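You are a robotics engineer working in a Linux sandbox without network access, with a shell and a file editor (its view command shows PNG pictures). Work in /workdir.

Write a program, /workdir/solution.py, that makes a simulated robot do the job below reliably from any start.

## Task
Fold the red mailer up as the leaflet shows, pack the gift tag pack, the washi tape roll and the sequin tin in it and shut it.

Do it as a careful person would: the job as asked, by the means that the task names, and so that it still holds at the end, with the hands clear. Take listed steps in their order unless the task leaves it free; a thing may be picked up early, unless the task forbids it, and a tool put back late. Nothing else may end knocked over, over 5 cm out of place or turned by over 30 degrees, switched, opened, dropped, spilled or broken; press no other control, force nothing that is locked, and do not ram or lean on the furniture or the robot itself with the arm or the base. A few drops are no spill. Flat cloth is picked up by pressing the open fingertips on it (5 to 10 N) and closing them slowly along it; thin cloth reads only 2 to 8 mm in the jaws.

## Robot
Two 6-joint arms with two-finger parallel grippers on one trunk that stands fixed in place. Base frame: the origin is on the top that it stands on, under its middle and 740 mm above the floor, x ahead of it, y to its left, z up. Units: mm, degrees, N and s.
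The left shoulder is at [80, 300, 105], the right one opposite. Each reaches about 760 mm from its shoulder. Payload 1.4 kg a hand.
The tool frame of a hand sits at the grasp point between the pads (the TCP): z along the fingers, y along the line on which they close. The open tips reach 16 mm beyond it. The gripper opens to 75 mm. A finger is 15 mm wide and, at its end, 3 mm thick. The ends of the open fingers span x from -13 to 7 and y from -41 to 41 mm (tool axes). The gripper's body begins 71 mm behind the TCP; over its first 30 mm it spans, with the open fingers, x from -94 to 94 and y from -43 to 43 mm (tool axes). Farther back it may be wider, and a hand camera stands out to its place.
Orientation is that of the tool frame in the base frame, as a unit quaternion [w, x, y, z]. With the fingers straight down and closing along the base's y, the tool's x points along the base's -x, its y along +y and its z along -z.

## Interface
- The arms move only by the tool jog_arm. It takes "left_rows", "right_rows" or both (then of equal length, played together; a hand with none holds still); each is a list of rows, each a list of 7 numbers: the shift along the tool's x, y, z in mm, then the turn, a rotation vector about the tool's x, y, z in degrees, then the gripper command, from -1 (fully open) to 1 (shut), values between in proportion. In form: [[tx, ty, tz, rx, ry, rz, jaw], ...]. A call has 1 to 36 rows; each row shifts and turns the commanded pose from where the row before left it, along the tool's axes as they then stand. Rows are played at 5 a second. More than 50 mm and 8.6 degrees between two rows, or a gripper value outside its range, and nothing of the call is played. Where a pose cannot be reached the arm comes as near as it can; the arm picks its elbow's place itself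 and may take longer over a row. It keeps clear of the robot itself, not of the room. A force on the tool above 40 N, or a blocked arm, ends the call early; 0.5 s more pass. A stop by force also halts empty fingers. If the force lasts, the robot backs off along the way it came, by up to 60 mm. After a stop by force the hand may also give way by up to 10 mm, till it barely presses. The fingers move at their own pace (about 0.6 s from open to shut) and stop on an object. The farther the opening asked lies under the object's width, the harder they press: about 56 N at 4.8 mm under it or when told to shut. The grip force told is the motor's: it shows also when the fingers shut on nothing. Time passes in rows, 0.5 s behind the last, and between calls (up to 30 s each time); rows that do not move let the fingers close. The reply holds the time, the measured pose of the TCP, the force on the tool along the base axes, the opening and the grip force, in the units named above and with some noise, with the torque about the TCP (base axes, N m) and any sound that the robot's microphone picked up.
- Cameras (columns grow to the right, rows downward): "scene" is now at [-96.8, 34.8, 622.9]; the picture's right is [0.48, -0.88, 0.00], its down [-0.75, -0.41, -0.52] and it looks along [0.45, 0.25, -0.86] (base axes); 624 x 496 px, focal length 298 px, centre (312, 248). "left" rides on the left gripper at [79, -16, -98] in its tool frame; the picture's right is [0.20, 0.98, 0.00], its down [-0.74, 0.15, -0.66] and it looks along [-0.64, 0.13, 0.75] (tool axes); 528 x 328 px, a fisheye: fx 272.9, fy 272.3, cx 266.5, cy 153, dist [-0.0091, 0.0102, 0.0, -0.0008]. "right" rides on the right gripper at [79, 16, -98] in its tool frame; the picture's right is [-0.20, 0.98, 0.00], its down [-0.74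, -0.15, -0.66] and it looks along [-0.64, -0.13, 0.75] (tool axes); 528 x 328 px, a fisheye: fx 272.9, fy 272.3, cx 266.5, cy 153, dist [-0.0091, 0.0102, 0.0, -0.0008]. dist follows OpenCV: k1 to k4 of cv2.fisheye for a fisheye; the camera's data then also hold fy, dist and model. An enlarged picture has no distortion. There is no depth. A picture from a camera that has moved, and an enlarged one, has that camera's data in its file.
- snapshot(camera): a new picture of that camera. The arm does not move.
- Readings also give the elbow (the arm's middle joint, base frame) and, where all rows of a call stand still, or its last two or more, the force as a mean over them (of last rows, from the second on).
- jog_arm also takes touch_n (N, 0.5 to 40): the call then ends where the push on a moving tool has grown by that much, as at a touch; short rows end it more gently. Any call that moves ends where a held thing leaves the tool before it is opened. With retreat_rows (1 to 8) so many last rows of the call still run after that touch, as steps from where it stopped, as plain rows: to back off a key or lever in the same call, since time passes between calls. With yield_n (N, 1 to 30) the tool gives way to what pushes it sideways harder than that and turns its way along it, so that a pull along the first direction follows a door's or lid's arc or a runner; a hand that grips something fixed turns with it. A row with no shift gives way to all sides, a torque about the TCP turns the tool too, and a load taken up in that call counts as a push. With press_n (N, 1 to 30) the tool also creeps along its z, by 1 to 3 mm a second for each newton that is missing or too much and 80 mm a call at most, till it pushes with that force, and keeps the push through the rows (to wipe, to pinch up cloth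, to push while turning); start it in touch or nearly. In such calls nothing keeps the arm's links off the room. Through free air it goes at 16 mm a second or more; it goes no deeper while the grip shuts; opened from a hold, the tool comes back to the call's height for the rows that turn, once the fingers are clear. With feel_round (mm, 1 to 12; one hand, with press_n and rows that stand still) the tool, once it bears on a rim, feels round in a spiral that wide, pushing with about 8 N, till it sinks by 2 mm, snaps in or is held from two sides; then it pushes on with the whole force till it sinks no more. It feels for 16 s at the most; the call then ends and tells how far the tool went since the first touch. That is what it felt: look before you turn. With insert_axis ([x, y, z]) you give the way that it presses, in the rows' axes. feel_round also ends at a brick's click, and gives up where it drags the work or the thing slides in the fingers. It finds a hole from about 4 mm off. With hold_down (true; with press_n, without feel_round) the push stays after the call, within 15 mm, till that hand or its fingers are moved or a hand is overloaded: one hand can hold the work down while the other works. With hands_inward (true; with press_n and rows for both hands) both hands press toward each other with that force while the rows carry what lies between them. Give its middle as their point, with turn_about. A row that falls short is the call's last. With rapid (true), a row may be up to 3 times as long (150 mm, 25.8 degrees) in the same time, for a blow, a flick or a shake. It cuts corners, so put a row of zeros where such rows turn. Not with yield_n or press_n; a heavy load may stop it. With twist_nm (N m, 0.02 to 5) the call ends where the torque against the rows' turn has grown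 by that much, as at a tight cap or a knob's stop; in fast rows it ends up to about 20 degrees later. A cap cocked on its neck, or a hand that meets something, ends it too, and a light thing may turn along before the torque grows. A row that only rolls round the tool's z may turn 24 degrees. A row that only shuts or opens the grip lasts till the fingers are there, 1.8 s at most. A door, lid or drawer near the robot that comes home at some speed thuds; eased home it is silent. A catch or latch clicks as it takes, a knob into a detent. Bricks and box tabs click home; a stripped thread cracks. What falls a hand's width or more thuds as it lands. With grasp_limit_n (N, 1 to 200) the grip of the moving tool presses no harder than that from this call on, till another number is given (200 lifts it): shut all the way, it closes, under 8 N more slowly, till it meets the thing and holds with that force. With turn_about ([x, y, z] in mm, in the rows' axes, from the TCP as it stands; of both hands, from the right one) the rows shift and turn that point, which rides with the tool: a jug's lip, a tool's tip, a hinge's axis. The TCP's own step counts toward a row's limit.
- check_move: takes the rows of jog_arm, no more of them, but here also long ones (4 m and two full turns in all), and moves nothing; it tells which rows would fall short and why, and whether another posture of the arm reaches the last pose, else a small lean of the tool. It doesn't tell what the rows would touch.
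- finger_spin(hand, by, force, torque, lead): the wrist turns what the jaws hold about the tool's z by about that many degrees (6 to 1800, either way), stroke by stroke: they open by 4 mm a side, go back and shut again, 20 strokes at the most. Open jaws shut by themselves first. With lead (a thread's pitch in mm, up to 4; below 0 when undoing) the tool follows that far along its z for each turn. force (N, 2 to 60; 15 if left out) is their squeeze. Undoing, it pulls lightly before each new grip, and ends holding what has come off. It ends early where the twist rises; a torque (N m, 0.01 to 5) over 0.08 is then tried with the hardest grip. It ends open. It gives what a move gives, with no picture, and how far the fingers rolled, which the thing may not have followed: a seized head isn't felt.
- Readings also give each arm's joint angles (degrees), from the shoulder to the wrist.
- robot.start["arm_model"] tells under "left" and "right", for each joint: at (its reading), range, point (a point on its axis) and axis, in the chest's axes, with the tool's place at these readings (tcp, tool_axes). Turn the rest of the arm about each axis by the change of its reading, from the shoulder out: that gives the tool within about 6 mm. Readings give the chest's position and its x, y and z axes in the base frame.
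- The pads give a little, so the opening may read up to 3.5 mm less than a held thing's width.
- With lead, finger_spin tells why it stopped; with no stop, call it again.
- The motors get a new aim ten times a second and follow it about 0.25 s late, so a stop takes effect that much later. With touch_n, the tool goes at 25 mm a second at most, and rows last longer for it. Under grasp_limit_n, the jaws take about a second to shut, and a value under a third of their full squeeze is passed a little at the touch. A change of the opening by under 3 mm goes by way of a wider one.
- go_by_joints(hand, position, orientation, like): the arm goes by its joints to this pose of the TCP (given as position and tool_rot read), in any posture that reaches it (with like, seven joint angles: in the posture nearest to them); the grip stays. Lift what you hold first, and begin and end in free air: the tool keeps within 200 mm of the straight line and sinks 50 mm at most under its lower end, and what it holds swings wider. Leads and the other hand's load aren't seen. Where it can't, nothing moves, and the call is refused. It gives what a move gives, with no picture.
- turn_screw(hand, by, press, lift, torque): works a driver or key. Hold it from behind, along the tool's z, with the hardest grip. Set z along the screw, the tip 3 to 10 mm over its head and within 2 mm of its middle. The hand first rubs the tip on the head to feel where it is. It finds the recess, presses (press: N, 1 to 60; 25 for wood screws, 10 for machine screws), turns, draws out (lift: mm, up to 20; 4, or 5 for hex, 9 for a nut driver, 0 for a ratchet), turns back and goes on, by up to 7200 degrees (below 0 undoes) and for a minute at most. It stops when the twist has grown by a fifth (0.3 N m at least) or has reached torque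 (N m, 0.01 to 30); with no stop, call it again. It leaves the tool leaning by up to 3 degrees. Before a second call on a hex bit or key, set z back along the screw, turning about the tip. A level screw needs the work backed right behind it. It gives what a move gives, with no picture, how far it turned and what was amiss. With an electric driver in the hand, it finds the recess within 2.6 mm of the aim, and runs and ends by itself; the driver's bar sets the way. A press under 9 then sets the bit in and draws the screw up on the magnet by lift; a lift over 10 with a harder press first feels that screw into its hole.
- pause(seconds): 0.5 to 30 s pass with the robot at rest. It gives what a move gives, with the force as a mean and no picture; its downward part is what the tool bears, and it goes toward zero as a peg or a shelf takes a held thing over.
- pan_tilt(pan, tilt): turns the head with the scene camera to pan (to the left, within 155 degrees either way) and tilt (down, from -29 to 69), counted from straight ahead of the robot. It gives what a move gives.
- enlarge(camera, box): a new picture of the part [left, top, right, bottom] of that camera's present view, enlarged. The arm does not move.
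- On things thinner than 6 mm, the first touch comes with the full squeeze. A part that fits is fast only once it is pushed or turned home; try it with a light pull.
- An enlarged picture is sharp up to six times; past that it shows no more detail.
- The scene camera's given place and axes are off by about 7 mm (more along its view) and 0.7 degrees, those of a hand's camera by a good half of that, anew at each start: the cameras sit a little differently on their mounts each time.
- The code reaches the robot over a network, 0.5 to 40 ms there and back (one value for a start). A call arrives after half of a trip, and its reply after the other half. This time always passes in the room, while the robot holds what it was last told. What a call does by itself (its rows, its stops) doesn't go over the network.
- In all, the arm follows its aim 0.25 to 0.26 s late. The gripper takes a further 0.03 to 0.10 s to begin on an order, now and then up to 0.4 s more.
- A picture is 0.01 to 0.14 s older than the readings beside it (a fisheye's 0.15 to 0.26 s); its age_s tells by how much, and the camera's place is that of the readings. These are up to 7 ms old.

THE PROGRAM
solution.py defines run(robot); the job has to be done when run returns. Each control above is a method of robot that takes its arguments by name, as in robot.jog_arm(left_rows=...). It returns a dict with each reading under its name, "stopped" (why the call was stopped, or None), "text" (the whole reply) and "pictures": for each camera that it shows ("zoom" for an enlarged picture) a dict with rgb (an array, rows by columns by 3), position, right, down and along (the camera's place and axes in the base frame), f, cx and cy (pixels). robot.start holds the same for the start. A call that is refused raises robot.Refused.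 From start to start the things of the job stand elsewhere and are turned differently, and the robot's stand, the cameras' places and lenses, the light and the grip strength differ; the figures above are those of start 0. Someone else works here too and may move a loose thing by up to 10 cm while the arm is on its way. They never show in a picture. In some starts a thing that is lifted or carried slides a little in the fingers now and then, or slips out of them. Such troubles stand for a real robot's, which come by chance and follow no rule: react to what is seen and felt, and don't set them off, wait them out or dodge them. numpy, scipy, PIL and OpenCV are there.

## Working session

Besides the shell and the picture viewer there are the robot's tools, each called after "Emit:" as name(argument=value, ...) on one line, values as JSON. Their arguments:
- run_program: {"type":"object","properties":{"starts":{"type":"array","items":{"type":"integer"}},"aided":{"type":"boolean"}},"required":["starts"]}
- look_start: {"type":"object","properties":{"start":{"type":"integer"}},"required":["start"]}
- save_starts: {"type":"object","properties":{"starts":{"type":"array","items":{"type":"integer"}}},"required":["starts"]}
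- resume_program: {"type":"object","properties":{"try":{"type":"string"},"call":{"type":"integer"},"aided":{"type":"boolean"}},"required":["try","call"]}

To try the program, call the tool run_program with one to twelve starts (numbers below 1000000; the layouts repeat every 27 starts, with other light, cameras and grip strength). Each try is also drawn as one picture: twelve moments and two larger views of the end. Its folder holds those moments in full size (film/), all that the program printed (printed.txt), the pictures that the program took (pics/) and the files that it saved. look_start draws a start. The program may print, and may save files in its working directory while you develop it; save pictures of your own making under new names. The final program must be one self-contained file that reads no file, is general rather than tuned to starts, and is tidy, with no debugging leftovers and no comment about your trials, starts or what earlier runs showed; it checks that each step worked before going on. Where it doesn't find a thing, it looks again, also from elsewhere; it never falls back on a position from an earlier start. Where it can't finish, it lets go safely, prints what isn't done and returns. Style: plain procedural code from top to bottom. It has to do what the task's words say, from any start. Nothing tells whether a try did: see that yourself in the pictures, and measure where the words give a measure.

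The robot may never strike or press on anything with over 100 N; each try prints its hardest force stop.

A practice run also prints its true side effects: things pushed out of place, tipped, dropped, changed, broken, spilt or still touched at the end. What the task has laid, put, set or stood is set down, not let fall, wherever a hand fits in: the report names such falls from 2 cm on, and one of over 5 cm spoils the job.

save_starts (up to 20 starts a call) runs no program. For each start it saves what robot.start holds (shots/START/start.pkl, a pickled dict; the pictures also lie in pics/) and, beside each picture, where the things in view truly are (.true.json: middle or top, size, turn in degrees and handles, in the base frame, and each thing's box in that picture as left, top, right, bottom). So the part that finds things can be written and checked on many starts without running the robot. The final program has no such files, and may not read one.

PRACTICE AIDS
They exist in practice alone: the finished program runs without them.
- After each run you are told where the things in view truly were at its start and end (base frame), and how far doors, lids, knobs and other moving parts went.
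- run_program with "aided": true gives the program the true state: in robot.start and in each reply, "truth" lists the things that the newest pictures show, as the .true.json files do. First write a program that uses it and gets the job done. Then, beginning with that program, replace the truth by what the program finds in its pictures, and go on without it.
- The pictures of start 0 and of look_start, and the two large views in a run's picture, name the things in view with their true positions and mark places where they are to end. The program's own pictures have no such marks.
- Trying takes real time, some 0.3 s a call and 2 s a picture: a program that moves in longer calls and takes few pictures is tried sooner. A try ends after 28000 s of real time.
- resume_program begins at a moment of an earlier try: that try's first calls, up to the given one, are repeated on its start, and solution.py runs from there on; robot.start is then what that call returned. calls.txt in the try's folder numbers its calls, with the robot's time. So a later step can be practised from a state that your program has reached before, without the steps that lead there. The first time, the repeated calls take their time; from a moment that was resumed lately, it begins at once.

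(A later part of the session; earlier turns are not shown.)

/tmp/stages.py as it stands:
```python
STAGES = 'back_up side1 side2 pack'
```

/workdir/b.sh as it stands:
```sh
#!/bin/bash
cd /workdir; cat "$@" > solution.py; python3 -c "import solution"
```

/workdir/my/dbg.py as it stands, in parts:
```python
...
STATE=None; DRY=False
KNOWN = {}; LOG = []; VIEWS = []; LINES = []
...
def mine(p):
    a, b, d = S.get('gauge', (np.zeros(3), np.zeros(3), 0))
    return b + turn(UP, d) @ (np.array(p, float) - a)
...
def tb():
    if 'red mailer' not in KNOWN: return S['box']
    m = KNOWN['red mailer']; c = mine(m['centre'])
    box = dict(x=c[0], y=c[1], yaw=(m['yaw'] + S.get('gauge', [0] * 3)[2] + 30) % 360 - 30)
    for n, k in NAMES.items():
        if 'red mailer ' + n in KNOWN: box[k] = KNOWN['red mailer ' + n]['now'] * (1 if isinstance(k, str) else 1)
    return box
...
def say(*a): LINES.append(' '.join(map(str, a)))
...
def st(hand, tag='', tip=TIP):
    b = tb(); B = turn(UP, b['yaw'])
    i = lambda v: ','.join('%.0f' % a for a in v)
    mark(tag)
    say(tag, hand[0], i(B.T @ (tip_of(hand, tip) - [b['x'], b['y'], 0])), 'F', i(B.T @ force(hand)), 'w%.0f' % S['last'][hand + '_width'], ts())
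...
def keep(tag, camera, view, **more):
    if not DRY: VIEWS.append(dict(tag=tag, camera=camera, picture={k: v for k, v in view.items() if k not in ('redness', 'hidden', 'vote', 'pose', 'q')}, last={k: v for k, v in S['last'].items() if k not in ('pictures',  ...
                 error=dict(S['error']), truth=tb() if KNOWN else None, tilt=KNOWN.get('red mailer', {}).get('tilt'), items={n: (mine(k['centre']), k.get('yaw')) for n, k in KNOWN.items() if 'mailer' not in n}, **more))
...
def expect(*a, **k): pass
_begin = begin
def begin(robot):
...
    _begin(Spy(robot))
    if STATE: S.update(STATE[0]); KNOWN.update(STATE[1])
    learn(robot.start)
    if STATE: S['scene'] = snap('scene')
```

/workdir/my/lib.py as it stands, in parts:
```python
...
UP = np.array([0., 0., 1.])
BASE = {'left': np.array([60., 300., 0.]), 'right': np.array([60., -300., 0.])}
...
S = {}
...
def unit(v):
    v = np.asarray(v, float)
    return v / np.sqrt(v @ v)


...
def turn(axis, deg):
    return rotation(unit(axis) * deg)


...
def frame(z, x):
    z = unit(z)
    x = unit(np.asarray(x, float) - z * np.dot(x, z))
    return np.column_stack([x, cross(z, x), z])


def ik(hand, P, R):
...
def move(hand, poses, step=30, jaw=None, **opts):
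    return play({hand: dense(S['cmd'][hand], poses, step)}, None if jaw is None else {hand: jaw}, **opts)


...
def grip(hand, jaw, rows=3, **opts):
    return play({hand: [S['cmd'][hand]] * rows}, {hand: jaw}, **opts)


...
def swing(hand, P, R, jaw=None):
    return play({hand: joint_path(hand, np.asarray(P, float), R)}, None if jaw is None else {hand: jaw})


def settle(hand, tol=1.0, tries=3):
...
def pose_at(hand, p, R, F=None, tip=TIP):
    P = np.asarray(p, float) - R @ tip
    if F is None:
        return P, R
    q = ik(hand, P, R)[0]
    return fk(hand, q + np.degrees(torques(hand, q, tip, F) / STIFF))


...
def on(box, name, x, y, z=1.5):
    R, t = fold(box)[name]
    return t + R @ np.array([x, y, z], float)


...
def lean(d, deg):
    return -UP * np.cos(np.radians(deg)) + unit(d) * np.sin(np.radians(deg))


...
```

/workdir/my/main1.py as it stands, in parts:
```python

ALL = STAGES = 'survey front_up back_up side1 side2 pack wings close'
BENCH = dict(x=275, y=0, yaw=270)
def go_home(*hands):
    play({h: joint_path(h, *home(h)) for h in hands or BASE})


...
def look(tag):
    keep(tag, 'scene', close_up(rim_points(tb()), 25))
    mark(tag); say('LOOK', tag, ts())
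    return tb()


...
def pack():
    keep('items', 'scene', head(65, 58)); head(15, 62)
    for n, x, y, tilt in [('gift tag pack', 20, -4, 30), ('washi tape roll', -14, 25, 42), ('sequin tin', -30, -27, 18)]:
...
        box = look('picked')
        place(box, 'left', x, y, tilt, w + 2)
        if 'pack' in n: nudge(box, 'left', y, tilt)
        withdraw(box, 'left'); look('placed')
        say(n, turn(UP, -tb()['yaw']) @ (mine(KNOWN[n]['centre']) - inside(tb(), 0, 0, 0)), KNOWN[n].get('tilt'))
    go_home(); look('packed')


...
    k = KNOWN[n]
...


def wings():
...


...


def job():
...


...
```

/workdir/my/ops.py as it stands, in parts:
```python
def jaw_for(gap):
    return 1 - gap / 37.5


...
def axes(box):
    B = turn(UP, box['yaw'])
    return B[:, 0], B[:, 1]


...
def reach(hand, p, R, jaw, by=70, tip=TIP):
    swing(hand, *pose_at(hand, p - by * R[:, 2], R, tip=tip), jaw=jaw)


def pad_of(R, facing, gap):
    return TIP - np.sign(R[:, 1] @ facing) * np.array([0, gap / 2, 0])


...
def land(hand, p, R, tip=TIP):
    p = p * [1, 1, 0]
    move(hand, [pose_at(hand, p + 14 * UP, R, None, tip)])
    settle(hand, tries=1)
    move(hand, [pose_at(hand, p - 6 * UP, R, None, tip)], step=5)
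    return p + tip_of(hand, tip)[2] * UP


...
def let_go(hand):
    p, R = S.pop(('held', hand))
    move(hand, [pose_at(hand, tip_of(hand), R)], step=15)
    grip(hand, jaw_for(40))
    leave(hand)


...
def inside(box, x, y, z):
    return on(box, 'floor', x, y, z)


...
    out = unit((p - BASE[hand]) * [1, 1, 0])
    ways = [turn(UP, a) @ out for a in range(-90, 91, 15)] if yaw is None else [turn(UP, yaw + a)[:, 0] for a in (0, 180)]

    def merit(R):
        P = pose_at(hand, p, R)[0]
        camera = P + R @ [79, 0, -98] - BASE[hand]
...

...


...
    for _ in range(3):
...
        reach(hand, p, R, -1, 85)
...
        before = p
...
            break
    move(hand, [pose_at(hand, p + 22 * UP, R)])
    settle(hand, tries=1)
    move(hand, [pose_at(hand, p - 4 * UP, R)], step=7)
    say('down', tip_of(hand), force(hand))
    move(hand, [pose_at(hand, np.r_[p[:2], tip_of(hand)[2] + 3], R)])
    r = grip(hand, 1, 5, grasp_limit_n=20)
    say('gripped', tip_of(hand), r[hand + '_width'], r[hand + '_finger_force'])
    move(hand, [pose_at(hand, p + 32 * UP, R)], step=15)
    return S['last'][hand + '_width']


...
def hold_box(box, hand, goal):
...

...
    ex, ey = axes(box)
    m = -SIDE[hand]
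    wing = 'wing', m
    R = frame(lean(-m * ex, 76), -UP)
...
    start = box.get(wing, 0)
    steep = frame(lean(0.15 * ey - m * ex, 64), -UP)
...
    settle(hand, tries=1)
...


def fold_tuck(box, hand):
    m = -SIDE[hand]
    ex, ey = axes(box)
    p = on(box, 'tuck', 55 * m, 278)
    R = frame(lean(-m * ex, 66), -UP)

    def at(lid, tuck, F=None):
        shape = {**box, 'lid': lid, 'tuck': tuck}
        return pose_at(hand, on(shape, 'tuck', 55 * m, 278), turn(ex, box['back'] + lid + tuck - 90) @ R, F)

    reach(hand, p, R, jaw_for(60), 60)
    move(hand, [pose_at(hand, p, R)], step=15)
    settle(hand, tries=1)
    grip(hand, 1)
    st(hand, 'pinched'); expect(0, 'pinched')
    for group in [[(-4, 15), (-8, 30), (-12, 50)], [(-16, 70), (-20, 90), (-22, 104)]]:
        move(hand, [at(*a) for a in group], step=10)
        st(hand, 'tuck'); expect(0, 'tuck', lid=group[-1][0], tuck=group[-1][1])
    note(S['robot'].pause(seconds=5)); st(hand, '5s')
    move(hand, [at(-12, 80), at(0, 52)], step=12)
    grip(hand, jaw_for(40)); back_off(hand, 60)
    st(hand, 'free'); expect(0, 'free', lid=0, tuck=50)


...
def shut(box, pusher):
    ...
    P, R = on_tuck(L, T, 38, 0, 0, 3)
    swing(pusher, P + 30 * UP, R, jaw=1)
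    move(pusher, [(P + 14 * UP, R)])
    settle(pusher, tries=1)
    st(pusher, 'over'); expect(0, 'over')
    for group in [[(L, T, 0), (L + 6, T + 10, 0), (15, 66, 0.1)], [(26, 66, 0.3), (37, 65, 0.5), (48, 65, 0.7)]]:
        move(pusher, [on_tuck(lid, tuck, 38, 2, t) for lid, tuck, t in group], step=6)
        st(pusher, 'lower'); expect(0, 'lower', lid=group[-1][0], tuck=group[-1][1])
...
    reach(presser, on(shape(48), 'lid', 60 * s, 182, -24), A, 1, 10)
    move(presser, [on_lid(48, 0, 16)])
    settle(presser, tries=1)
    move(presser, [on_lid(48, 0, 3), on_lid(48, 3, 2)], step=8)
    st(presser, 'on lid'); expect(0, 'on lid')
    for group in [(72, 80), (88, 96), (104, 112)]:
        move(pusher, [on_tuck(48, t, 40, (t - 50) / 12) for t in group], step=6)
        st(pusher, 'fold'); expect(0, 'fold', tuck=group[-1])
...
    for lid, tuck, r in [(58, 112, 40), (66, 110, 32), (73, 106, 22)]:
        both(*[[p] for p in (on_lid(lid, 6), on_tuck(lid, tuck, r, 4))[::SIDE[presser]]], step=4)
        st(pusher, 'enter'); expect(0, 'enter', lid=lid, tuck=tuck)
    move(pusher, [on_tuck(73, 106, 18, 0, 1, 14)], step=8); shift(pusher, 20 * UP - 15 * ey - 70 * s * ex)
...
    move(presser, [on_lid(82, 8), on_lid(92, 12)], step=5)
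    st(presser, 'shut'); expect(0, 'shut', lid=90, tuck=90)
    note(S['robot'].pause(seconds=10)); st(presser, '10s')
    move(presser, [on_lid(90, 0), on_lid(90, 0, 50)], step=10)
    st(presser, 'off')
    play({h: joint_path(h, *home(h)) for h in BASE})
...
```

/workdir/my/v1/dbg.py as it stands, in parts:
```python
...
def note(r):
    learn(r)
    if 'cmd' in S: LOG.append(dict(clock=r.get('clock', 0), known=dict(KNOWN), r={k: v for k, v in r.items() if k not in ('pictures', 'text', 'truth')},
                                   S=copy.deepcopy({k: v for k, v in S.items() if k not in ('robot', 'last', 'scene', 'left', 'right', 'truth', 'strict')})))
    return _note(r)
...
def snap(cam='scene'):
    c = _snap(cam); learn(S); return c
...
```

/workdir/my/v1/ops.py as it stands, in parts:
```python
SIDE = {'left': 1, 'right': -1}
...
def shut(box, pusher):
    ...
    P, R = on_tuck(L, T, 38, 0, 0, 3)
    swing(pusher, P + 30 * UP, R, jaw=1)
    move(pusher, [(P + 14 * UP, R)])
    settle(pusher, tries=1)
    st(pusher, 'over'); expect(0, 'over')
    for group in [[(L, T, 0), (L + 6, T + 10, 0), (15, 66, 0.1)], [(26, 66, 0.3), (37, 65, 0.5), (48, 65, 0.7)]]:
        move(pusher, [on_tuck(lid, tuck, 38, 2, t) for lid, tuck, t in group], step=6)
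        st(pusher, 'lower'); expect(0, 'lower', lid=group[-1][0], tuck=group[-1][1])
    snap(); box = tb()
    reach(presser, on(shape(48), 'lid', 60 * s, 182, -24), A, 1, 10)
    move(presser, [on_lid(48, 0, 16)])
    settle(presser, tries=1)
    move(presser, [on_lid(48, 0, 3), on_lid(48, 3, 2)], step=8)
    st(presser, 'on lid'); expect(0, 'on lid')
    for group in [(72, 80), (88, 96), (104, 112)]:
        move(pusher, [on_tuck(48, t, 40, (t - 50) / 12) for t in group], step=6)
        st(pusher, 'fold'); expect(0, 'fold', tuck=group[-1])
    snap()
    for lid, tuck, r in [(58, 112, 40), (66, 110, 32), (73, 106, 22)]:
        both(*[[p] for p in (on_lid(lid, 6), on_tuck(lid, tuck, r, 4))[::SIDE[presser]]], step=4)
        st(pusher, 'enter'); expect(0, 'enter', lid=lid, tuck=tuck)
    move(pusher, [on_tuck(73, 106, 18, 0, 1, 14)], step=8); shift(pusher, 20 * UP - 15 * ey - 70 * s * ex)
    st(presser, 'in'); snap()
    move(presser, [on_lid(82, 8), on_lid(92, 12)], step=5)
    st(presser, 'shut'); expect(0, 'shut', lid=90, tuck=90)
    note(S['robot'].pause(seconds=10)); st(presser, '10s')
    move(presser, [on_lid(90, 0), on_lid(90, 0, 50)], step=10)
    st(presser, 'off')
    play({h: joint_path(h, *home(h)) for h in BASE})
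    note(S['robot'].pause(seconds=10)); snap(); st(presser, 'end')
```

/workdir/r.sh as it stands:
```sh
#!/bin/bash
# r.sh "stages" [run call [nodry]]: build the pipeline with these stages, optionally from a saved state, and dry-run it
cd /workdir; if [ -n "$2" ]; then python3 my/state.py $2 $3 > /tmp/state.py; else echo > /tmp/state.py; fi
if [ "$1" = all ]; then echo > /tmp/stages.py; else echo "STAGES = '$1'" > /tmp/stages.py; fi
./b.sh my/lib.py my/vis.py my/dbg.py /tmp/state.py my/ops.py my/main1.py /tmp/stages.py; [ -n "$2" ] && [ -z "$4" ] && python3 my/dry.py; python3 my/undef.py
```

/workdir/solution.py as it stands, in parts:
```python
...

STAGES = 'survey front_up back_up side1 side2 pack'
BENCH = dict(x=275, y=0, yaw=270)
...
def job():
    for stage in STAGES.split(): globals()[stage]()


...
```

```bash
cd /workdir; python3 - <<'E'
s=open('my/ops.py').read()
a=s.index("def fold_wing"); b=s.index("def fold_tuck")
s=s[:a]+'''def fold_wing(box, hand):
    ex, ey = axes(box)
    m = -SIDE[hand]
    wing = 'wing', m
    R = frame(lean(-m * ex, 76), -UP)
    spot = lambda a, r, off=0: on({**box, wing: a}, wing, m * (87 + r), 190, -off)
    at = lambda p, gap, F=None: pose_at(hand, p, R, F, pad_of(R, ey, gap))
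    start = box.get(wing, 0)
    steep = frame(lean(0.15 * ey - m * ex, 64), -UP)
    swing(hand, *pose_at(hand, spot(start, 36, 20) + 55 * m * ex, steep, None, pad_of(R, ey, 54)), jaw=jaw_for(54))
    move(hand, [at(spot(start, 34, 20), 54)])
    settle(hand, tries=1)
    st(hand, 'by', pad_of(R, ey, 54)); expect(0, 'by')
    for group in [(start + 5, start + 25), (50, 70), (85, 105)]:
        move(hand, [at(spot(a, 38, 2) - 6 * np.cos(np.radians(a)) * ey, 54, 2.5 * unit(spot(a, 40, -1) - spot(a, 40))) for a in group], step=7)
        st(hand, 'wing', pad_of(R, ey, 54)); expect(0, 'wing', **{'wing_' + 'pm'[m < 0]: group[-1]})
    for a, gap in [(126, 42), (143, 32), (162, 19)]:
        move(hand, [at(spot(a, 41, 1), gap, -2 * m * ex)] * 3, step=7, jaw=jaw_for(gap), grasp_limit_n=12)
        st(hand, 'over', pad_of(R, ey, gap)); say(S['last'][hand + '_finger_force']); expect(0, 'over', **{'wing_' + 'pm'[m < 0]: a})
    note(S['robot'].pause(seconds=4)); st(hand, '4s', pad_of(R, ey, gap))
    move(hand, [at(spot(125, 42, 1), 56)] * 2, step=7, jaw=jaw_for(56), grasp_limit_n=200)
    st(hand, 'opened', pad_of(R, ey, 56))
    move(hand, [at(spot(95, 42, 1), 56), at(spot(90, 42, 60), 56)], step=12)
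    st(hand, 'free', pad_of(R, ey, 56)); expect(0, 'free', **{'wing_' + 'pm'[m < 0]: 92})


'''+s[b:]
s=s.replace("""    snap(); box = tb()
    reach(presser""","""    box = look('lowered')
    reach(presser""")
s=s.replace("""tuck=group[-1])
    snap()
""","""tuck=group[-1])
    look('tucked')
""")
s=s.replace("st(presser, 'in'); snap()","st(presser, 'in'); look('in')")
s=s.replace("note(S['robot'].pause(seconds=10)); snap(); st(presser, 'end')","note(S['robot'].pause(seconds=10)); look('end')")
s=s.replace("""    settle(hand, tries=1)
    grip(hand, 1)
    p, R = inside(goal, 45 * m, -63, 42)""","""    settle(hand, tries=1)
    grip(hand, 1, grasp_limit_n=200)
    p, R = inside(goal, 45 * m, -63, 42)""")
a=s.index("def pick("); b=s.index("    move(hand, [pose_at(hand, p + 22 * UP, R)])")
s=s[:a]+'''def grasp_for(hand, p, yaw, tilt):
    out = unit((p - BASE[hand]) * [1, 1, 0])
    ways = [turn(UP, a) @ out for a in range(-90, 91, 15)] if yaw is None else [turn(UP, yaw + a)[:, 0] for a in (0, 180)]

    def merit(R):
        P = pose_at(hand, p, R)[0]
        camera = P + R @ [79, 0, -98] - BASE[hand]
        return min(ik(hand, P, R)[1], ik(hand, P - 85 * R[:, 2], R)[1], (np.hypot(*camera[:2]) - 100) / 2, 15) + 2 * R[:, 2] @ out

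    return max((frame(lean(d, t), -d) for d in ways for t in (tilt, tilt - 10)), key=merit)


def pick(hand, name, tilt):
    p, yaw = item_at(name)
    for _ in range(3):
        R = grasp_for(hand, p, yaw, tilt)
        reach(hand, p, R, -1, 85)
        note(S['robot'].pause(seconds=0.5)); keep('hover', hand, snap(hand), name=name)
        before = p
        p, yaw = item_at(name)
        if np.linalg.norm(p - before) < 20:
            break
'''+s[b:]
open('my/ops.py','w').write(s)
s=open('my/main1.py').read()
s=s.replace("""        k = KNOWN[n]
        w = pick('left', mine(k['centre']), k['yaw'] if 'pack' in n else None, min(tilt, 32))
""","""        w = pick('left', n, min(tilt, 32))
""")
s=s.replace("def job():",'''def item_at(n):
    k = KNOWN[n]
    return np.r_[mine(k['centre'])[:2], 9.], k['yaw'] if 'pack' in n else None


def wings():
    hold_box(look('packed'), 'left', dict(x=285, y=15, yaw=270))
    fold_wing(look('held'), 'right'); go_home('right'); let_go('left')
    hold_box(look('wing1'), 'right', dict(x=285, y=-15, yaw=270))
    fold_wing(look('held'), 'left')
    fold_tuck(look('wing2'), 'left'); go_home('left'); let_go('right'); look('creased')


def close(): shut(tb(), 'left')


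def job():''')
s=s.replace("side2 pack'","side2 pack wings close'")
s=s.replace("for stage in STAGES.split(): globals()[stage]()","for stage in (STAGES if STATE else ALL).split(): globals()[stage]()")
s=s.replace("STAGES = 'survey","ALL = STAGES = 'survey")
open('my/main1.py','w').write(s)
s=open('my/dbg.py').read()
s=s.replace("def begin(robot):\n","def begin(robot):\n    global STATE\n    if not DRY and robot.start['clock'] < 1: STATE = None\n")
open('my/dbg.py','w').write(s)
E
python3 my/state.py 068_start1 | tr ';' '\n' | tail -4; tail -3 runs/068_start1/calls.txt
```

```text
 369 down
 373 placed
 375 packed
 
373 653.3 s enlarge
374 655.7 s jog_arm
375 655.7 s enlarge
```

```bash
cd /workdir; ./r.sh "wings close" 068_start1 375 | cut -c1-330
```

```text
held | l q=[-48 -11 133  33 -21  37] sl=42 | fing+1/front -1, fing-1/front -0 | r q=[  0 -15 114  65   0   0] sl=23 |  | self r.cam-upper 74
by | l q=[-48 -11 133  33 -21  37] sl=42 | fing+1/front -1, fing-1/front -0 | r q=[  5  11 111  39  75 -71] sl=13 |  | self l.cam-upper 112
wing | l q=[-48 -11 133  33 -21  37] sl=42 | fing+1/front -1, fing-1/front -0 | r q=[  5   2 121  37  75 -69] sl=13 | fing+1/wing+1 -1 | self l.cam-upper 112
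wing | l q=[-48 -11 133  33 -21  37] sl=42 | fing+1/front -1, fing-1/front -0 | r q=[ 10  -4 129  21  73 -55] sl=15 | fing+1/wing+1 -1 | self l.cam-upper 112
wing | l q=[-48 -11 133  33 -21  37] sl=42 | fing+1/front -1, fing-1/front -0 | r q=[ 14  -4 132   8  70 -44] sl=18 | fing+1/wing+1 0 | self l.body-r.fing 97
0
over | l q=[-48 -11 133  33 -21  37] sl=42 | fing+1/front -1, fing-1/front -0 | r q=[ 17  -5 133   1  68 -38] sl=20 | fing+1/wing+1 -0, fing-1/lid 6, fing-1/tuck 9, fing-1/wing+1 6 | self l.body-r.fing 84
0
over | l q=[-48 -11 133  33 -21  37] sl=42 | fing+1/front -1, fing-1/front -0 | r q=[ 19  -4 133  -2  67 -35] sl=21 | fing+1/wing+1 0, fing-1/lid 4, fing-1/tuck 5, fing-1/wing+1 4 | self l.body-r.fing 80
0
over | l q=[-48 -11 133  33 -21  37] sl=42 | fing+1/front -1, fing-1/front -0 | r q=[ 20  -2 132  -3  66 -34] sl=22 | fing+1/wing+1 0, fing-1/lid 2, fing-1/tuck 3, fing-1/wing+1 3 | self l.body-r.fing 80
free | l q=[-48 -11 133  33 -21  37] sl=42 | fing+1/front -1, fing-1/front -0 | r q=[  0   2 120  57  76 -89] sl=12 |  | self l.cam-upper 112
held | l q=[  0 -15 114  65   0   0] sl=23 |  | r q=[ 48 -11 133  33  21 -37] sl=42 | fing+1/front -0, fing-1/front -1 | self l.cam-upper 74
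by | l q=[ -5  11 111  39 -75  70] sl=13 |  | r q=[ 48 -11 133  33  21 -37] sl=42 | fing+1/front -0, fing-1/front -1 | self r.cam-upper 112
wing | l q=[ -5   2 121  37 -75  70] sl=13 | fing-1/wing-1 -1 | r q=[ 48 -11 133  33  21 -37] sl=42 | fing+1/front -0, fing-1/front -1 | self r.cam-upper 112
wing | l q=[-10  -4 129  21 -73  55] sl=15 | fing-1/wing-1 -1 | r q=[ 48 -11 133  33  21 -37] sl=42 | fing+1/front -0, fing-1/front -1 | self r.cam-upper 112
wing | l q=[-14  -4 132   8 -70  44] sl=18 | fing-1/wing-1 0 | r q=[ 48 -11 133  33  21 -37] sl=42 | fing+1/front -0, fing-1/front -1 | self l.fing-r.body 97
0
over | l q=[-17  -5 133   1 -68  38] sl=20 | fing+1/lid 6, fing+1/tuck 9, fing+1/wing-1 6, fing-1/wing-1 -0 | r q=[ 48 -11 133  33  21 -37] sl=42 | fing+1/front -0, fing-1/front -1 | self l.fing-r.body 84
0
over | l q=[-19  -4 133  -2 -67  35] sl=21 | fing+1/lid 4, fing+1/tuck 5, fing+1/wing-1 4, fing-1/wing-1 0 | r q=[ 48 -11 133  33  21 -37] sl=42 | fing+1/front -0, fing-1/front -1 | self l.fing-r.body 80
0
over | l q=[-20  -2 132  -3 -66  34] sl=22 | fing+1/lid 2, fing+1/tuck 3, fing+1/wing-1 3, fing-1/wing-1 0 | r q=[ 48 -11 133  33  21 -37] sl=42 | fing+1/front -0, fing-1/front -1 | self l.fing-r.body 80
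free | l q=[  0   2 120  57 -76  89] sl=12 |  | r q=[ 48 -11 133  33  21 -37] sl=42 | fing+1/front -0, fing-1/front -1 | self r.cam-upper 112
pinched | l q=[-22  -3 102  41 -58  46] sl=30 | fing+1/tuck -1, fing-1/tuck -1 | r q=[ 48 -11 133  33  21 -37] sl=42 | fing+1/front -0, fing-1/front -1 | self l.fing-r.body 98
tuck | l q=[-27 -21 130   7 -44  60] sl=44 | fing+1/tuck -1, fing-1/tuck -1 | r q=[ 48 -11 133  33  21 -37] sl=42 | fing+1/front -0, fing-1/front -1 | self l.fing-r.body 97
tuck | l q=[-31 -17 159 -49 -35  86] sl=16 | fing+1/tuck -1, fing+1/wing-1 9, fing-1/tuck -1, fing-1/wing-1 -1 | r q=[ 48 -11 133  33  21 -37] sl=42 | fing+1/front -0, fing-1/front -1 | self l.body-r.body 52
free | l q=[-21 -44 143  12 -47  71] sl=32 |  | r q=[ 48 -11 133  33  21 -37] sl=42 | fing+1/front -0, fing-1/front -1 | self l.fing-r.body 109
over | l q=[-52  12  68  68  -4  27] sl=20 | fing+1/tuck 11, fing-1/tuck 9 | r q=[  0 -15 114  65   0   0] sl=23 |  | self r.cam-upper 74
lower | l q=[-59   1  91  54   3  22] sl=34 | fing+1/tuck -1, fing-1/tuck -1 | r q=[  0 -15 114  65   0   0] sl=23 |  | self r.cam-upper 74
lower | l q=[-82  -9 122  27  34  18] sl=53 | fing+1/tuck -1, fing-1/tuck -1 | r q=[  0 -15 114  65   0   0] sl=23 |  | self r.cam-upper 74
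on lid | l q=[-82  -9 122  27  34  18] sl=53 | fing+1/tuck -1, fing-1/tuck -1 | r q=[ 33  23  85  69  45 -55] sl=19 | fing+1/lid -1, fing-1/lid -1 | self l.fing-r.fing 54
fold | l q=[-86  -8 131  13  46  23] sl=42 | fing+1/tuck -1, fing-1/tuck -1 | r q=[ 33  23  85  69  45 -55] sl=19 | fing+1/lid -1, fing-1/lid -1 | self l.fing-r.fing 49
fold | l q=[-85  -7 132  10  45  25] sl=43 | fing+1/tuck -1, fing-1/tuck -1 | r q=[ 33  23  85  69  45 -55] sl=19 | fing+1/lid -1, fing-1/lid -1 | self l.fing-r.fing 41
fold | l q=[-83  -6 133   6  43  27] sl=42 | fing+1/tuck -1, fing-1/tuck -1 | r q=[ 33  23  85  69  45 -55] sl=19 | fing+1/lid -1, fing-1/lid -1 | self l.fing-r.fing 31
enter | l q=[-84  -4 136   2  44  26] sl=39 | fing+1/tuck -1, fing-1/tuck -1 | r q=[ 34  21  89  66  45 -54] sl=22 | fing+1/lid -1, fing-1/lid -1 | self l.fing-r.fing 30
enter | l q=[-84  -3 137   1  45  25] sl=38 | fing+1/tuck -1, fing-1/tuck -1 | r q=[ 34  21  91  64  45 -54] sl=24 | fing+1/lid -1, fing-1/lid -1 | self l.fing-r.fing 29
enter | l q=[-85  -3 138   0  45  24] sl=37 | fing+1/front 10, fing+1/lid 10, fing+1/tuck -1, fing-1/front 7, fing-1/tuck -1 | r q=[ 34  20  93  62  45 -54] sl=26 | fing+1/lid -1, fing-1/lid -1 | self l.fing-r.fing 29
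shut | l q=[-91 -23 145  18  50  17] sl=30 |  | r q=[ 35  21  97  58  45 -53] sl=30 | fing+1/lid -1, fing-1/lid -1 | self l.m5-pole 48
calls 68 rows 437
```

Emit:
run_program(starts=[2,3,5,9,22], aided=true)

```text
start 2: the program ran to its end; ended at 841 s after 472 calls; force stops 0; side effects: parcel flap is still touched; picture: runs/069_start2/film.png
truly, at the start (base frame, mm): red mailer middle [231.0, 154.0, 2.0], turned 89.0 degrees; gift tag pack middle [265.0, 661.0, 14.0], turned -44.0 degrees; red mailer inside top [227.0, 154.0, 3.0], turned 89.0 degrees; washi tape roll middle [199.0, 600.0, 14.0], turned -47.0 degrees; sequin tin middle [133.0, 538.0, 14.0], turned -47.0 degrees; red mailer right front ear middle [325.0, 275.0, 2.0], turned to -0.0 degrees (shut 90.0, open 0.0); red mailer front wall middle [325.0, 153.0, 2.0], turned to 0.0 degrees (shut 90.0, open 0.0); red mailer right outer wall middle [233.0, 285.0, 2.0], turned to 0.0 degrees (shut 90.0, open 0.0); red mailer right wall top middle [233.0, 320.0, 2.0], turned to 0.0 degrees (shut 90.0, open 0.0); red mailer right inner wall middle [234.0, 356.0, 2.0], turned to 0.0 degrees (shut 90.0, open 0.0); red mailer right back ear middle [140.0, 277.0, 2.0], turned to 0.0 degrees (shut 90.0, open 0.0); red mailer left front ear middle [323.0, 30.0, 2.0], turned to -0.0 degrees (shut 90.0, open 0.0); red mailer back wall middle [137.0, 155.0, 2.0], turned to -0.0 degrees (shut 90.0, open 0.0); red mailer left inner wall middle [229.0, -49.0, 2.0], turned to 0.0 degrees (shut 90.0, open 0.0); red mailer left outer wall middle [230.0, 23.0, 2.0], turned to 0.0 degrees (shut 90.0, open 0.0); red mailer left wall top middle [230.0, -13.0, 2.0], turned to 0.0 degrees (shut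 90.0, open 0.0)
truly, at the end (base frame, mm): red mailer middle [295.0, 152.0, 5.0], turned -16.0 degrees; gift tag pack middle [243.0, 165.0, 15.0], turned -109.0 degrees; red mailer inside top [296.0, 156.0, 7.0], turned -16.0 degrees; washi tape roll middle [314.0, 170.0, 14.0], turned -36.0 degrees; sequin tin middle [314.0, 111.0, 17.0], turned -46.0 degrees; red mailer lid middle [335.0, 294.0, 92.0], turned to 9.6 degrees (shut 90.0, open 0.0); red mailer left lid wing middle [228.0, 324.0, 93.0], turned to 1.3 degrees (shut 90.0, open 0.0); red mailer tuck flap middle [345.0, 328.0, 168.0], turned to 42.4 degrees (shut 90.0, open 0.0); red mailer left back ear middle [220.0, 242.0, 43.0], turned to 86.8 degrees (shut 90.0, open 0.0); red mailer back wall middle [318.0, 235.0, 23.0], turned to 45.5 degrees (shut 90.0, open 0.0); red mailer left inner wall middle [189.0, 187.0, 75.0], turned to 58.5 degrees (shut 90.0, open 0.0); red mailer right lid wing middle [442.0, 264.0, 93.0], turned to 1.2 degrees (shut 90.0, open 0.0); red mailer left wall top middle [160.0, 194.0, 57.0], turned to 47.3 degrees (shut 90.0, open 0.0); red mailer left outer wall middle [180.0, 187.0, 30.0], turned to 48.4 degrees (shut 90.0, open 0.0); red mailer right back ear middle [407.0, 190.0, 43.0], turned to 84.7 degrees (shut 90.0, open 0.0); red mailer left front ear middle [184.0, 115.0, 51.0], turned to 86.0 degrees (shut 90.0, open 0.0)
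truly, parts that move: red mailer right front ear turns from 90 (shut) to 0 (open) degrees: -0 at the start, -0 to 165.5 on the way, 78.3 at the end; red mailer front wall turns from 90 (shut) to 0 (open) degrees: 0 at the start, 0 to 90.4 on the way, 38.5 at the end; red mailer right outer wall turns from 90 (shut) to 0 (open) degrees: 0 at the start, 0 to 92.1 on the way, 43.4 at the end; red mailer right wall top turns from 90 (shut) to 0 (open) degrees: 0 at the start, 0 to 96.3 on the way, 52.7 at the end; red mailer right inner wall turns from 90 (shut) to 0 (open) degrees: 0 at the start, 0 to 90.1 on the way, 49.4 at the end; red mailer right back ear turns from 90 (shut) to 0 (open) degrees: 0 at the start, -17.7 to 146.4 on the way, 84.7 at the end; red mailer left front ear turns from 90 (shut) to 0 (open) degrees: -0 at the start, -0.3 to 164.8 on the way, 86 at the end; red mailer back wall turns from 90 (shut) to 0 (open) degrees: -0 at the start, -0.1 to 142.8 on the way, 45.5 at the end

start 3: the program ran to its end; ended at 570 s after 321 calls; force stops 0; side effects: none; picture: runs/069_start3/film.png
truly, at the start (base frame, mm): red mailer middle [182.0, 140.0, 2.0], turned 92.0 degrees; gift tag pack middle [15.0, 564.0, 14.0], turned 92.0 degrees; red mailer inside top [178.0, 140.0, 3.0], turned 92.0 degrees; washi tape roll middle [105.0, 562.0, 14.0], turned 89.0 degrees; sequin tin middle [195.0, 560.0, 14.0], turned 89.0 degrees; red mailer right front ear middle [270.0, 266.0, 2.0], turned to -0.0 degrees (shut 90.0, open 0.0); red mailer front wall middle [275.0, 144.0, 2.0], turned to 0.0 degrees (shut 90.0, open 0.0); red mailer right outer wall middle [177.0, 271.0, 2.0], turned to 0.0 degrees (shut 90.0, open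 0.0); red mailer right wall top middle [176.0, 307.0, 2.0], turned to 0.0 degrees (shut 90.0, open 0.0); red mailer right inner wall middle [175.0, 342.0, 2.0], turned to 0.0 degrees (shut 90.0, open 0.0); red mailer left front ear middle [279.0, 21.0, 2.0], turned to -0.0 degrees (shut 90.0, open 0.0); red mailer right back ear middle [85.0, 260.0, 2.0], turned to 0.0 degrees (shut 90.0, open 0.0); red mailer left inner wall middle [189.0, -62.0, 2.0], turned to 0.0 degrees (shut 90.0, open 0.0); red mailer left wall top middle [187.0, -26.0, 2.0], turned to 0.0 degrees (shut 90.0, open 0.0); red mailer back wall middle [88.0, 137.0, 2.0], turned to -0.0 degrees (shut 90.0, open 0.0); red mailer left outer wall middle [186.0, 9.0, 2.0], turned to 0.0 degrees (shut 90.0, open 0.0)
truly, at the end (base frame, mm): red mailer middle [299.0, -2.0, 2.0], turned -89.0 degrees; gift tag pack middle [292.0, 232.0, 8.0], turned 9.0 degrees; red mailer inside top [303.0, -2.0, 3.0], turned -89.0 degrees; washi tape roll middle [104.0, 564.0, 14.0], turned 88.0 degrees; sequin tin middle [194.0, 561.0, 14.0], turned 88.0 degrees; red mailer left wall top middle [296.0, 136.0, 56.0], turned to 53.4 degrees (shut 90.0, open 0.0); red mailer left outer wall middle [296.0, 116.0, 27.0], turned to 51.2 degrees (shut 90.0, open 0.0); red mailer left inner wall middle [296.0, 106.0, 73.0], turned to 48.6 degrees (shut 90.0, open 0.0); red mailer left front ear middle [238.0, 91.0, 43.0], turned to 89.4 degrees (shut 90.0, open 0.0); red mailer left back ear middle [337.0, 97.0, 37.0], turned to 83.3 degrees (shut 90.0, open 0.0); red mailer left lid wing middle [380.0, 111.0, 125.0], turned to -0.5 degrees (shut 90.0, open 0.0); red mailer right wall top middle [303.0, -147.0, 51.0],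 turned to 48.4 degrees (shut 90.0, open 0.0); red mailer right inner wall middle [302.0, -118.0, 69.0], turned to 59.8 degrees (shut 90.0, open 0.0); red mailer front wall middle [218.0, -5.0, 27.0], turned to 52.5 degrees (shut 90.0, open 0.0); red mailer right outer wall middle [302.0, -124.0, 24.0], turned to 44.5 degrees (shut 90.0, open 0.0); red mailer right lid wing middle [385.0, -111.0, 125.0], turned to 1.1 degrees (shut 90.0, open 0.0)
truly, parts that move: red mailer right front ear turns from 90 (shut) to 0 (open) degrees: -0 at the start, -0 to 165.4 on the way, 96.6 at the end; red mailer front wall turns from 90 (shut) to 0 (open) degrees: 0 at the start, 0 to 90.7 on the way, 52.5 at the end; red mailer right outer wall turns from 90 (shut) to 0 (open) degrees: 0 at the start, -0.5 to 90.6 on the way, 44.5 at the end; red mailer right wall top turns from 90 (shut) to 0 (open) degrees: 0 at the start, -0.1 to 92.6 on the way, 48.4 at the end; red mailer right inner wall turns from 90 (shut) to 0 (open) degrees: 0 at the start, 0 to 110.9 on the way, 59.8 at the end; red mailer left front ear turns from 90 (shut) to 0 (open) degrees: -0 at the start, -0.2 to 166.8 on the way, 89.4 at the end; red mailer right back ear turns from 90 (shut) to 0 (open) degrees: 0 at the start, -18.5 to 153.9 on the way, 88.6 at the end; red mailer left inner wall turns from 90 (shut) to 0 (open) degrees: 0 at the start, 0 to 86.1 on the way, 48.6 at the end
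SETBACK stopped in row 28 (left hand): the held thing left the tool; the commanded pose is now the measured one

start 5: the program ran to its end; ended at 870 s after 483 calls; force stops 0; side effects: none; picture: runs/069_start5/film.png
truly, at the start (base frame, mm): red mailer middle [252.0, 156.0, 2.0], turned 66.0 degrees; gift tag pack middle [185.0, 480.0, 14.0], turned -161.0 degrees; red mailer inside top [248.0, 158.0, 3.0], turned 66.0 degrees; washi tape roll middle [161.0, 567.0, 14.0], turned -164.0 degrees; sequin tin middle [137.0, 654.0, 14.0], turned -164.0 degrees; red mailer right front ear middle [387.0, 229.0, 2.0], turned to -0.0 degrees (shut 90.0, open 0.0); red mailer right inner wall middle [335.0, 340.0, 2.0], turned to 0.0 degrees (shut 90.0, open 0.0); red mailer right wall top middle [321.0, 308.0, 2.0], turned to 0.0 degrees (shut 90.0, open 0.0); red mailer right outer wall middle [306.0, 276.0, 2.0], turned to 0.0 degrees (shut 90.0, open 0.0); red mailer right back ear middle [218.0, 306.0, 2.0], turned to 0.0 degrees (shut 90.0, open 0.0); red mailer front wall middle [337.0, 118.0, 2.0], turned to 0.0 degrees (shut 90.0, open 0.0); red mailer back wall middle [166.0, 195.0, 2.0], turned to -0.0 degrees (shut 90.0, open 0.0); red mailer right lid wing middle [127.0, 335.0, 2.0], turned to 0.0 degrees (shut 90.0, open 0.0); red mailer left front ear middle [286.0, 6.0, 2.0], turned to -0.0 degrees (shut 90.0, open 0.0); red mailer lid middle [82.0, 233.0, 2.0], turned to -0.0 degrees (shut 90.0, open 0.0); red mailer left outer wall middle [198.0, 37.0, 2.0], turned to 0.0 degrees (shut 90.0, open 0.0)
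truly, at the end (base frame, mm): red mailer middle [299.0, -16.0, 2.0], turned -92.0 degrees; gift tag pack middle [299.0, 36.0, 11.0], turned 171.0 degrees; red mailer inside top [303.0, -16.0, 3.0], turned -92.0 degrees; washi tape roll middle [318.0, -30.0, 11.0], turned 123.0 degrees; sequin tin middle [265.0, -46.0, 11.0], turned 115.0 degrees; red mailer right inner wall middle [294.0, -168.0, 69.0], turned to 35.9 degrees (shut 90.0, open 0.0); red mailer right wall top middle [294.0, -174.0, 35.0], turned to 39.7 degrees (shut 90.0, open 0.0); red mailer right lid wing middle [305.0, -128.0, 100.0], turned to -4.2 degrees (shut 90.0, open 0.0); red mailer right outer wall middle [295.0, -144.0, 17.0], turned to 27.5 degrees (shut 90.0, open 0.0); red mailer right front ear middle [259.0, -112.0, 35.0], turned to 85.8 degrees (shut 90.0, open 0.0); red mailer right back ear middle [330.0, -114.0, 32.0], turned to 86.3 degrees (shut 90.0, open 0.0); red mailer left lid wing middle [315.0, 93.0, 104.0], turned to -16.6 degrees (shut 90.0, open 0.0); red mailer left wall top middle [303.0, 79.0, 67.0], turned to 87.5 degrees (shut 90.0, open 0.0); red mailer left outer wall middle [303.0, 82.0, 34.0], turned to 89.6 degrees (shut 90.0, open 0.0); red mailer left front ear middle [265.0, 80.0, 35.0], turned to 89.6 degrees (shut 90.0, open 0.0); red mailer left inner wall middle [302.0, 75.0, 35.0], turned to 91.9 degrees (shut 90.0, open 0.0)
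truly, parts that move: red mailer right front ear turns from 90 (shut) to 0 (open) degrees: -0 at the start, -0 to 168.3 on the way, 85.8 at the end; red mailer right inner wall turns from 90 (shut) to 0 (open) degrees: 0 at the start, -0.1 to 81.5 on the way, 35.9 at the end; red mailer right wall top turns from 90 (shut) to 0 (open) degrees: 0 at the start, -0.1 to 93.2 on the way, 39.7 at the end; red mailer right outer wall turns from 90 (shut) to 0 (open) degrees: 0 at the start, -0.1 to 90.6 on the way, 27.5 at the end; red mailer right back ear turns from 90 (shut) to 0 (open) degrees: 0 at the start, -12.4 to 145.2 on the way, 86.3 at the end; red mailer front wall turns from 90 (shut) to 0 (open) degrees: 0 at the start, 0 to 91.2 on the way, 84 at the end; red mailer back wall turns from 90 (shut) to 0 (open) degrees: -0 at the start, -0.2 to 140.9 on the way, 91.1 at the end; red mailer right lid wing turns from 90 (shut) to 0 (open) degrees: 0 at the start, -13.8 to 6.8 on the way, -4.2 at the end

start 9: the program ran to its end; ended at 897 s after 501 calls; force stops 0; side effects: none; picture: runs/069_start9/film.png
truly, at the start (base frame, mm): red mailer middle [240.0, 153.0, 2.0], turned 60.0 degrees; gift tag pack middle [138.0, 610.0, 14.0], turned -33.0 degrees; red mailer inside top [236.0, 155.0, 3.0], turned 60.0 degrees; washi tape roll middle [85.0, 537.0, 14.0], turned -36.0 degrees; sequin tin middle [32.0, 464.0, 14.0], turned -36.0 degrees; red mailer right inner wall middle [341.0, 329.0, 2.0], turned to 0.0 degrees (shut 90.0, open 0.0); red mailer right wall top middle [323.0, 298.0, 2.0], turned to 0.0 degrees (shut 90.0, open 0.0); red mailer right front ear middle [381.0, 213.0, 2.0], turned to -0.0 degrees (shut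 90.0, open 0.0); red mailer right outer wall middle [305.0, 267.0, 2.0], turned to 0.0 degrees (shut 90.0, open 0.0); red mailer right back ear middle [220.0, 306.0, 2.0], turned to 0.0 degrees (shut 90.0, open 0.0); red mailer front wall middle [321.0, 107.0, 2.0], turned to 0.0 degrees (shut 90.0, open 0.0); red mailer back wall middle [158.0, 200.0, 2.0], turned to -0.0 degrees (shut 90.0, open 0.0); red mailer right lid wing middle [133.0, 343.0, 2.0], turned to 0.0 degrees (shut 90.0, open 0.0); red mailer lid middle [78.0, 246.0, 2.0], turned to -0.0 degrees (shut 90.0, open 0.0); red mailer left front ear middle [259.0, 1.0, 2.0], turned to -0.0 degrees (shut 90.0, open 0.0); red mailer left outer wall middle [174.0, 40.0, 2.0], turned to 0.0 degrees (shut 90.0, open 0.0)
truly, at the end (base frame, mm): red mailer middle [320.0, 156.0, 2.0], turned -93.0 degrees; gift tag pack middle [329.0, 209.0, 11.0], turned 170.0 degrees; red mailer inside top [324.0, 156.0, 3.0], turned -93.0 degrees; washi tape roll middle [350.0, 140.0, 11.0], turned -93.0 degrees; sequin tin middle [306.0, 122.0, 11.0], turned -76.0 degrees; red mailer left wall top middle [325.0, 251.0, 67.0], turned to 79.0 degrees (shut 90.0, open 0.0); red mailer left lid wing middle [387.0, 263.0, 127.0], turned to 11.8 degrees (shut 90.0, open 0.0); red mailer left front ear middle [287.0, 252.0, 36.0], turned to 89.9 degrees (shut 90.0, open 0.0); red mailer left outer wall middle [325.0, 254.0, 34.0], turned to 89.7 degrees (shut 90.0, open 0.0); red mailer left inner wall middle [325.0, 247.0, 36.0], turned to 100.2 degrees (shut 90.0, open 0.0); red mailer lid middle [386.0, 152.0, 126.0], turned to -1.4 degrees (shut 90.0, open 0.0); red mailer front wall middle [255.0, 159.0, 34.0], turned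 to 83.4 degrees (shut 90.0, open 0.0); red mailer tuck flap middle [370.0, 153.0, 208.0], turned to 43.0 degrees (shut 90.0, open 0.0); red mailer back wall middle [383.0, 153.0, 34.0], turned to 88.7 degrees (shut 90.0, open 0.0); red mailer right front ear middle [278.0, 66.0, 36.0], turned to 96.3 degrees (shut 90.0, open 0.0); red mailer right lid wing middle [381.0, 41.0, 127.0], turned to 0.1 degrees (shut 90.0, open 0.0)
truly, parts that move: red mailer right inner wall turns from 90 (shut) to 0 (open) degrees: 0 at the start, -0.1 to 111.9 on the way, 63.9 at the end; red mailer right wall top turns from 90 (shut) to 0 (open) degrees: 0 at the start, -0.1 to 79.1 on the way, 40.6 at the end; red mailer right front ear turns from 90 (shut) to 0 (open) degrees: -0 at the start, -0 to 165.8 on the way, 96.3 at the end; red mailer right outer wall turns from 90 (shut) to 0 (open) degrees: 0 at the start, -0.4 to 90.6 on the way, 38.2 at the end; red mailer right back ear turns from 90 (shut) to 0 (open) degrees: 0 at the start, -12.9 to 140.1 on the way, 85.2 at the end; red mailer front wall turns from 90 (shut) to 0 (open) degrees: 0 at the start, 0 to 91.3 on the way, 83.4 at the end; red mailer back wall turns from 90 (shut) to 0 (open) degrees: -0 at the start, -0.1 to 141.1 on the way, 88.7 at the end; red mailer right lid wing turns from 90 (shut) to 0 (open) degrees: 0 at the start, -5.9 to 9.6 on the way, 0.1 at the end

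start 22: the program ran to its end; ended at 836 s after 469 calls; force stops 0; side effects: parcel flap is still touched; picture: runs/069_start22/film.png
truly, at the start (base frame, mm): red mailer middle [305.0, 182.0, 2.0], turned 116.0 degrees; gift tag pack middle [425.0, 554.0, 14.0], turned -115.0 degrees; red mailer inside top [302.0, 180.0, 3.0], turned 116.0 degrees; washi tape roll middle [345.0, 596.0, 14.0], turned -118.0 degrees; sequin tin middle [265.0, 638.0, 14.0], turned -118.0 degrees; red mailer right inner wall middle [216.0, 363.0, 2.0], turned to 0.0 degrees (shut 90.0, open 0.0); small kit board middle [345.0, 596.0, 3.0], turned -118.0 degrees; red mailer right wall top middle [231.0, 332.0, 2.0], turned to 0.0 degrees (shut 90.0, open 0.0); red mailer right outer wall middle [247.0, 300.0, 2.0], turned to 0.0 degrees (shut 90.0, open 0.0); red mailer right front ear middle [334.0, 333.0, 2.0], turned to -0.0 degrees (shut 90.0, open 0.0); red mailer left inner wall middle [395.0, 1.0, 2.0], turned to 0.0 degrees (shut 90.0, open 0.0); red mailer right back ear middle [168.0, 251.0, 2.0], turned to 0.0 degrees (shut 90.0, open 0.0); red mailer left wall top middle [379.0, 33.0, 2.0], turned to 0.0 degrees (shut 90.0, open 0.0); red mailer left back ear middle [277.0, 31.0, 2.0], turned to 0.0 degrees (shut 90.0, open 0.0); mailer leaflet middle [-141.0, 314.0, 133.0], turned 86.0 degrees; red mailer right lid wing middle [88.0, 199.0, 2.0], turned to 0.0 degrees (shut 90.0, open 0.0)
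truly, at the end (base frame, mm): red mailer middle [348.0, 338.0, 2.0], turned -5.0 degrees; gift tag pack middle [292.0, 336.0, 11.0], turned -97.0 degrees; red mailer inside top [348.0, 342.0, 3.0], turned -5.0 degrees; washi tape roll middle [361.0, 356.0, 11.0], turned -71.0 degrees; sequin tin middle [379.0, 306.0, 11.0], turned -87.0 degrees; red mailer left wall top middle [253.0, 346.0, 67.0], turned to 85.6 degrees (shut 90.0, open 0.0); red mailer left lid wing middle [242.0, 394.0, 126.0], turned to 16.8 degrees (shut 90.0, open 0.0); red mailer lid middle [352.0, 392.0, 126.0], turned to 4.9 degrees (shut 90.0, open 0.0); red mailer tuck flap middle [350.0, 363.0, 204.0], turned to 45.6 degrees (shut 90.0, open 0.0); red mailer left outer wall middle [250.0, 346.0, 34.0], turned to 89.6 degrees (shut 90.0, open 0.0); red mailer front wall middle [343.0, 277.0, 34.0], turned to 90.6 degrees (shut 90.0, open 0.0); red mailer back wall middle [353.0, 399.0, 34.0], turned to 91.1 degrees (shut 90.0, open 0.0); red mailer right wall top middle [443.0, 330.0, 67.0], turned to 82.1 degrees (shut 90.0, open 0.0); red mailer right inner wall middle [439.0, 331.0, 36.0], turned to 97.2 degrees (shut 90.0, open 0.0); red mailer right outer wall middle [446.0, 330.0, 34.0], turned to 89.6 degrees (shut 90.0, open 0.0); red mailer right lid wing middle [462.0, 377.0, 126.0], turned to 15.0 degrees (shut 90.0, open 0.0)
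truly, parts that move: red mailer right inner wall turns from 90 (shut) to 0 (open) degrees: 0 at the start, 0 to 111.4 on the way, 97.2 at the end; red mailer right wall top turns from 90 (shut) to 0 (open) degrees: 0 at the start, 0 to 91.6 on the way, 82.1 at the end; red mailer right outer wall turns from 90 (shut) to 0 (open) degrees: 0 at the start, 0 to 90.5 on the way, 89.6 at the end; red mailer right front ear turns from 90 (shut) to 0 (open) degrees: -0 at the start, -0 to 162.8 on the way, 89.6 at the end; red mailer left inner wall turns from 90 (shut) to 0 (open) degrees: 0 at the start, 0 to 103 on the way, 93.8 at the end; red mailer right back ear turns from 90 (shut) to 0 (open) degrees: 0 at the start, -4 to 144.9 on the way, 89.6 at the end; red mailer left wall top turns from 90 (shut) to 0 (open) degrees: 0 at the start, 0 to 99.1 on the way, 85.6 at the end; red mailer left back ear turns from 90 (shut) to 0 (open) degrees: 0 at the start, -16.4 to 157.2 on the way, 89.6 at the end
```

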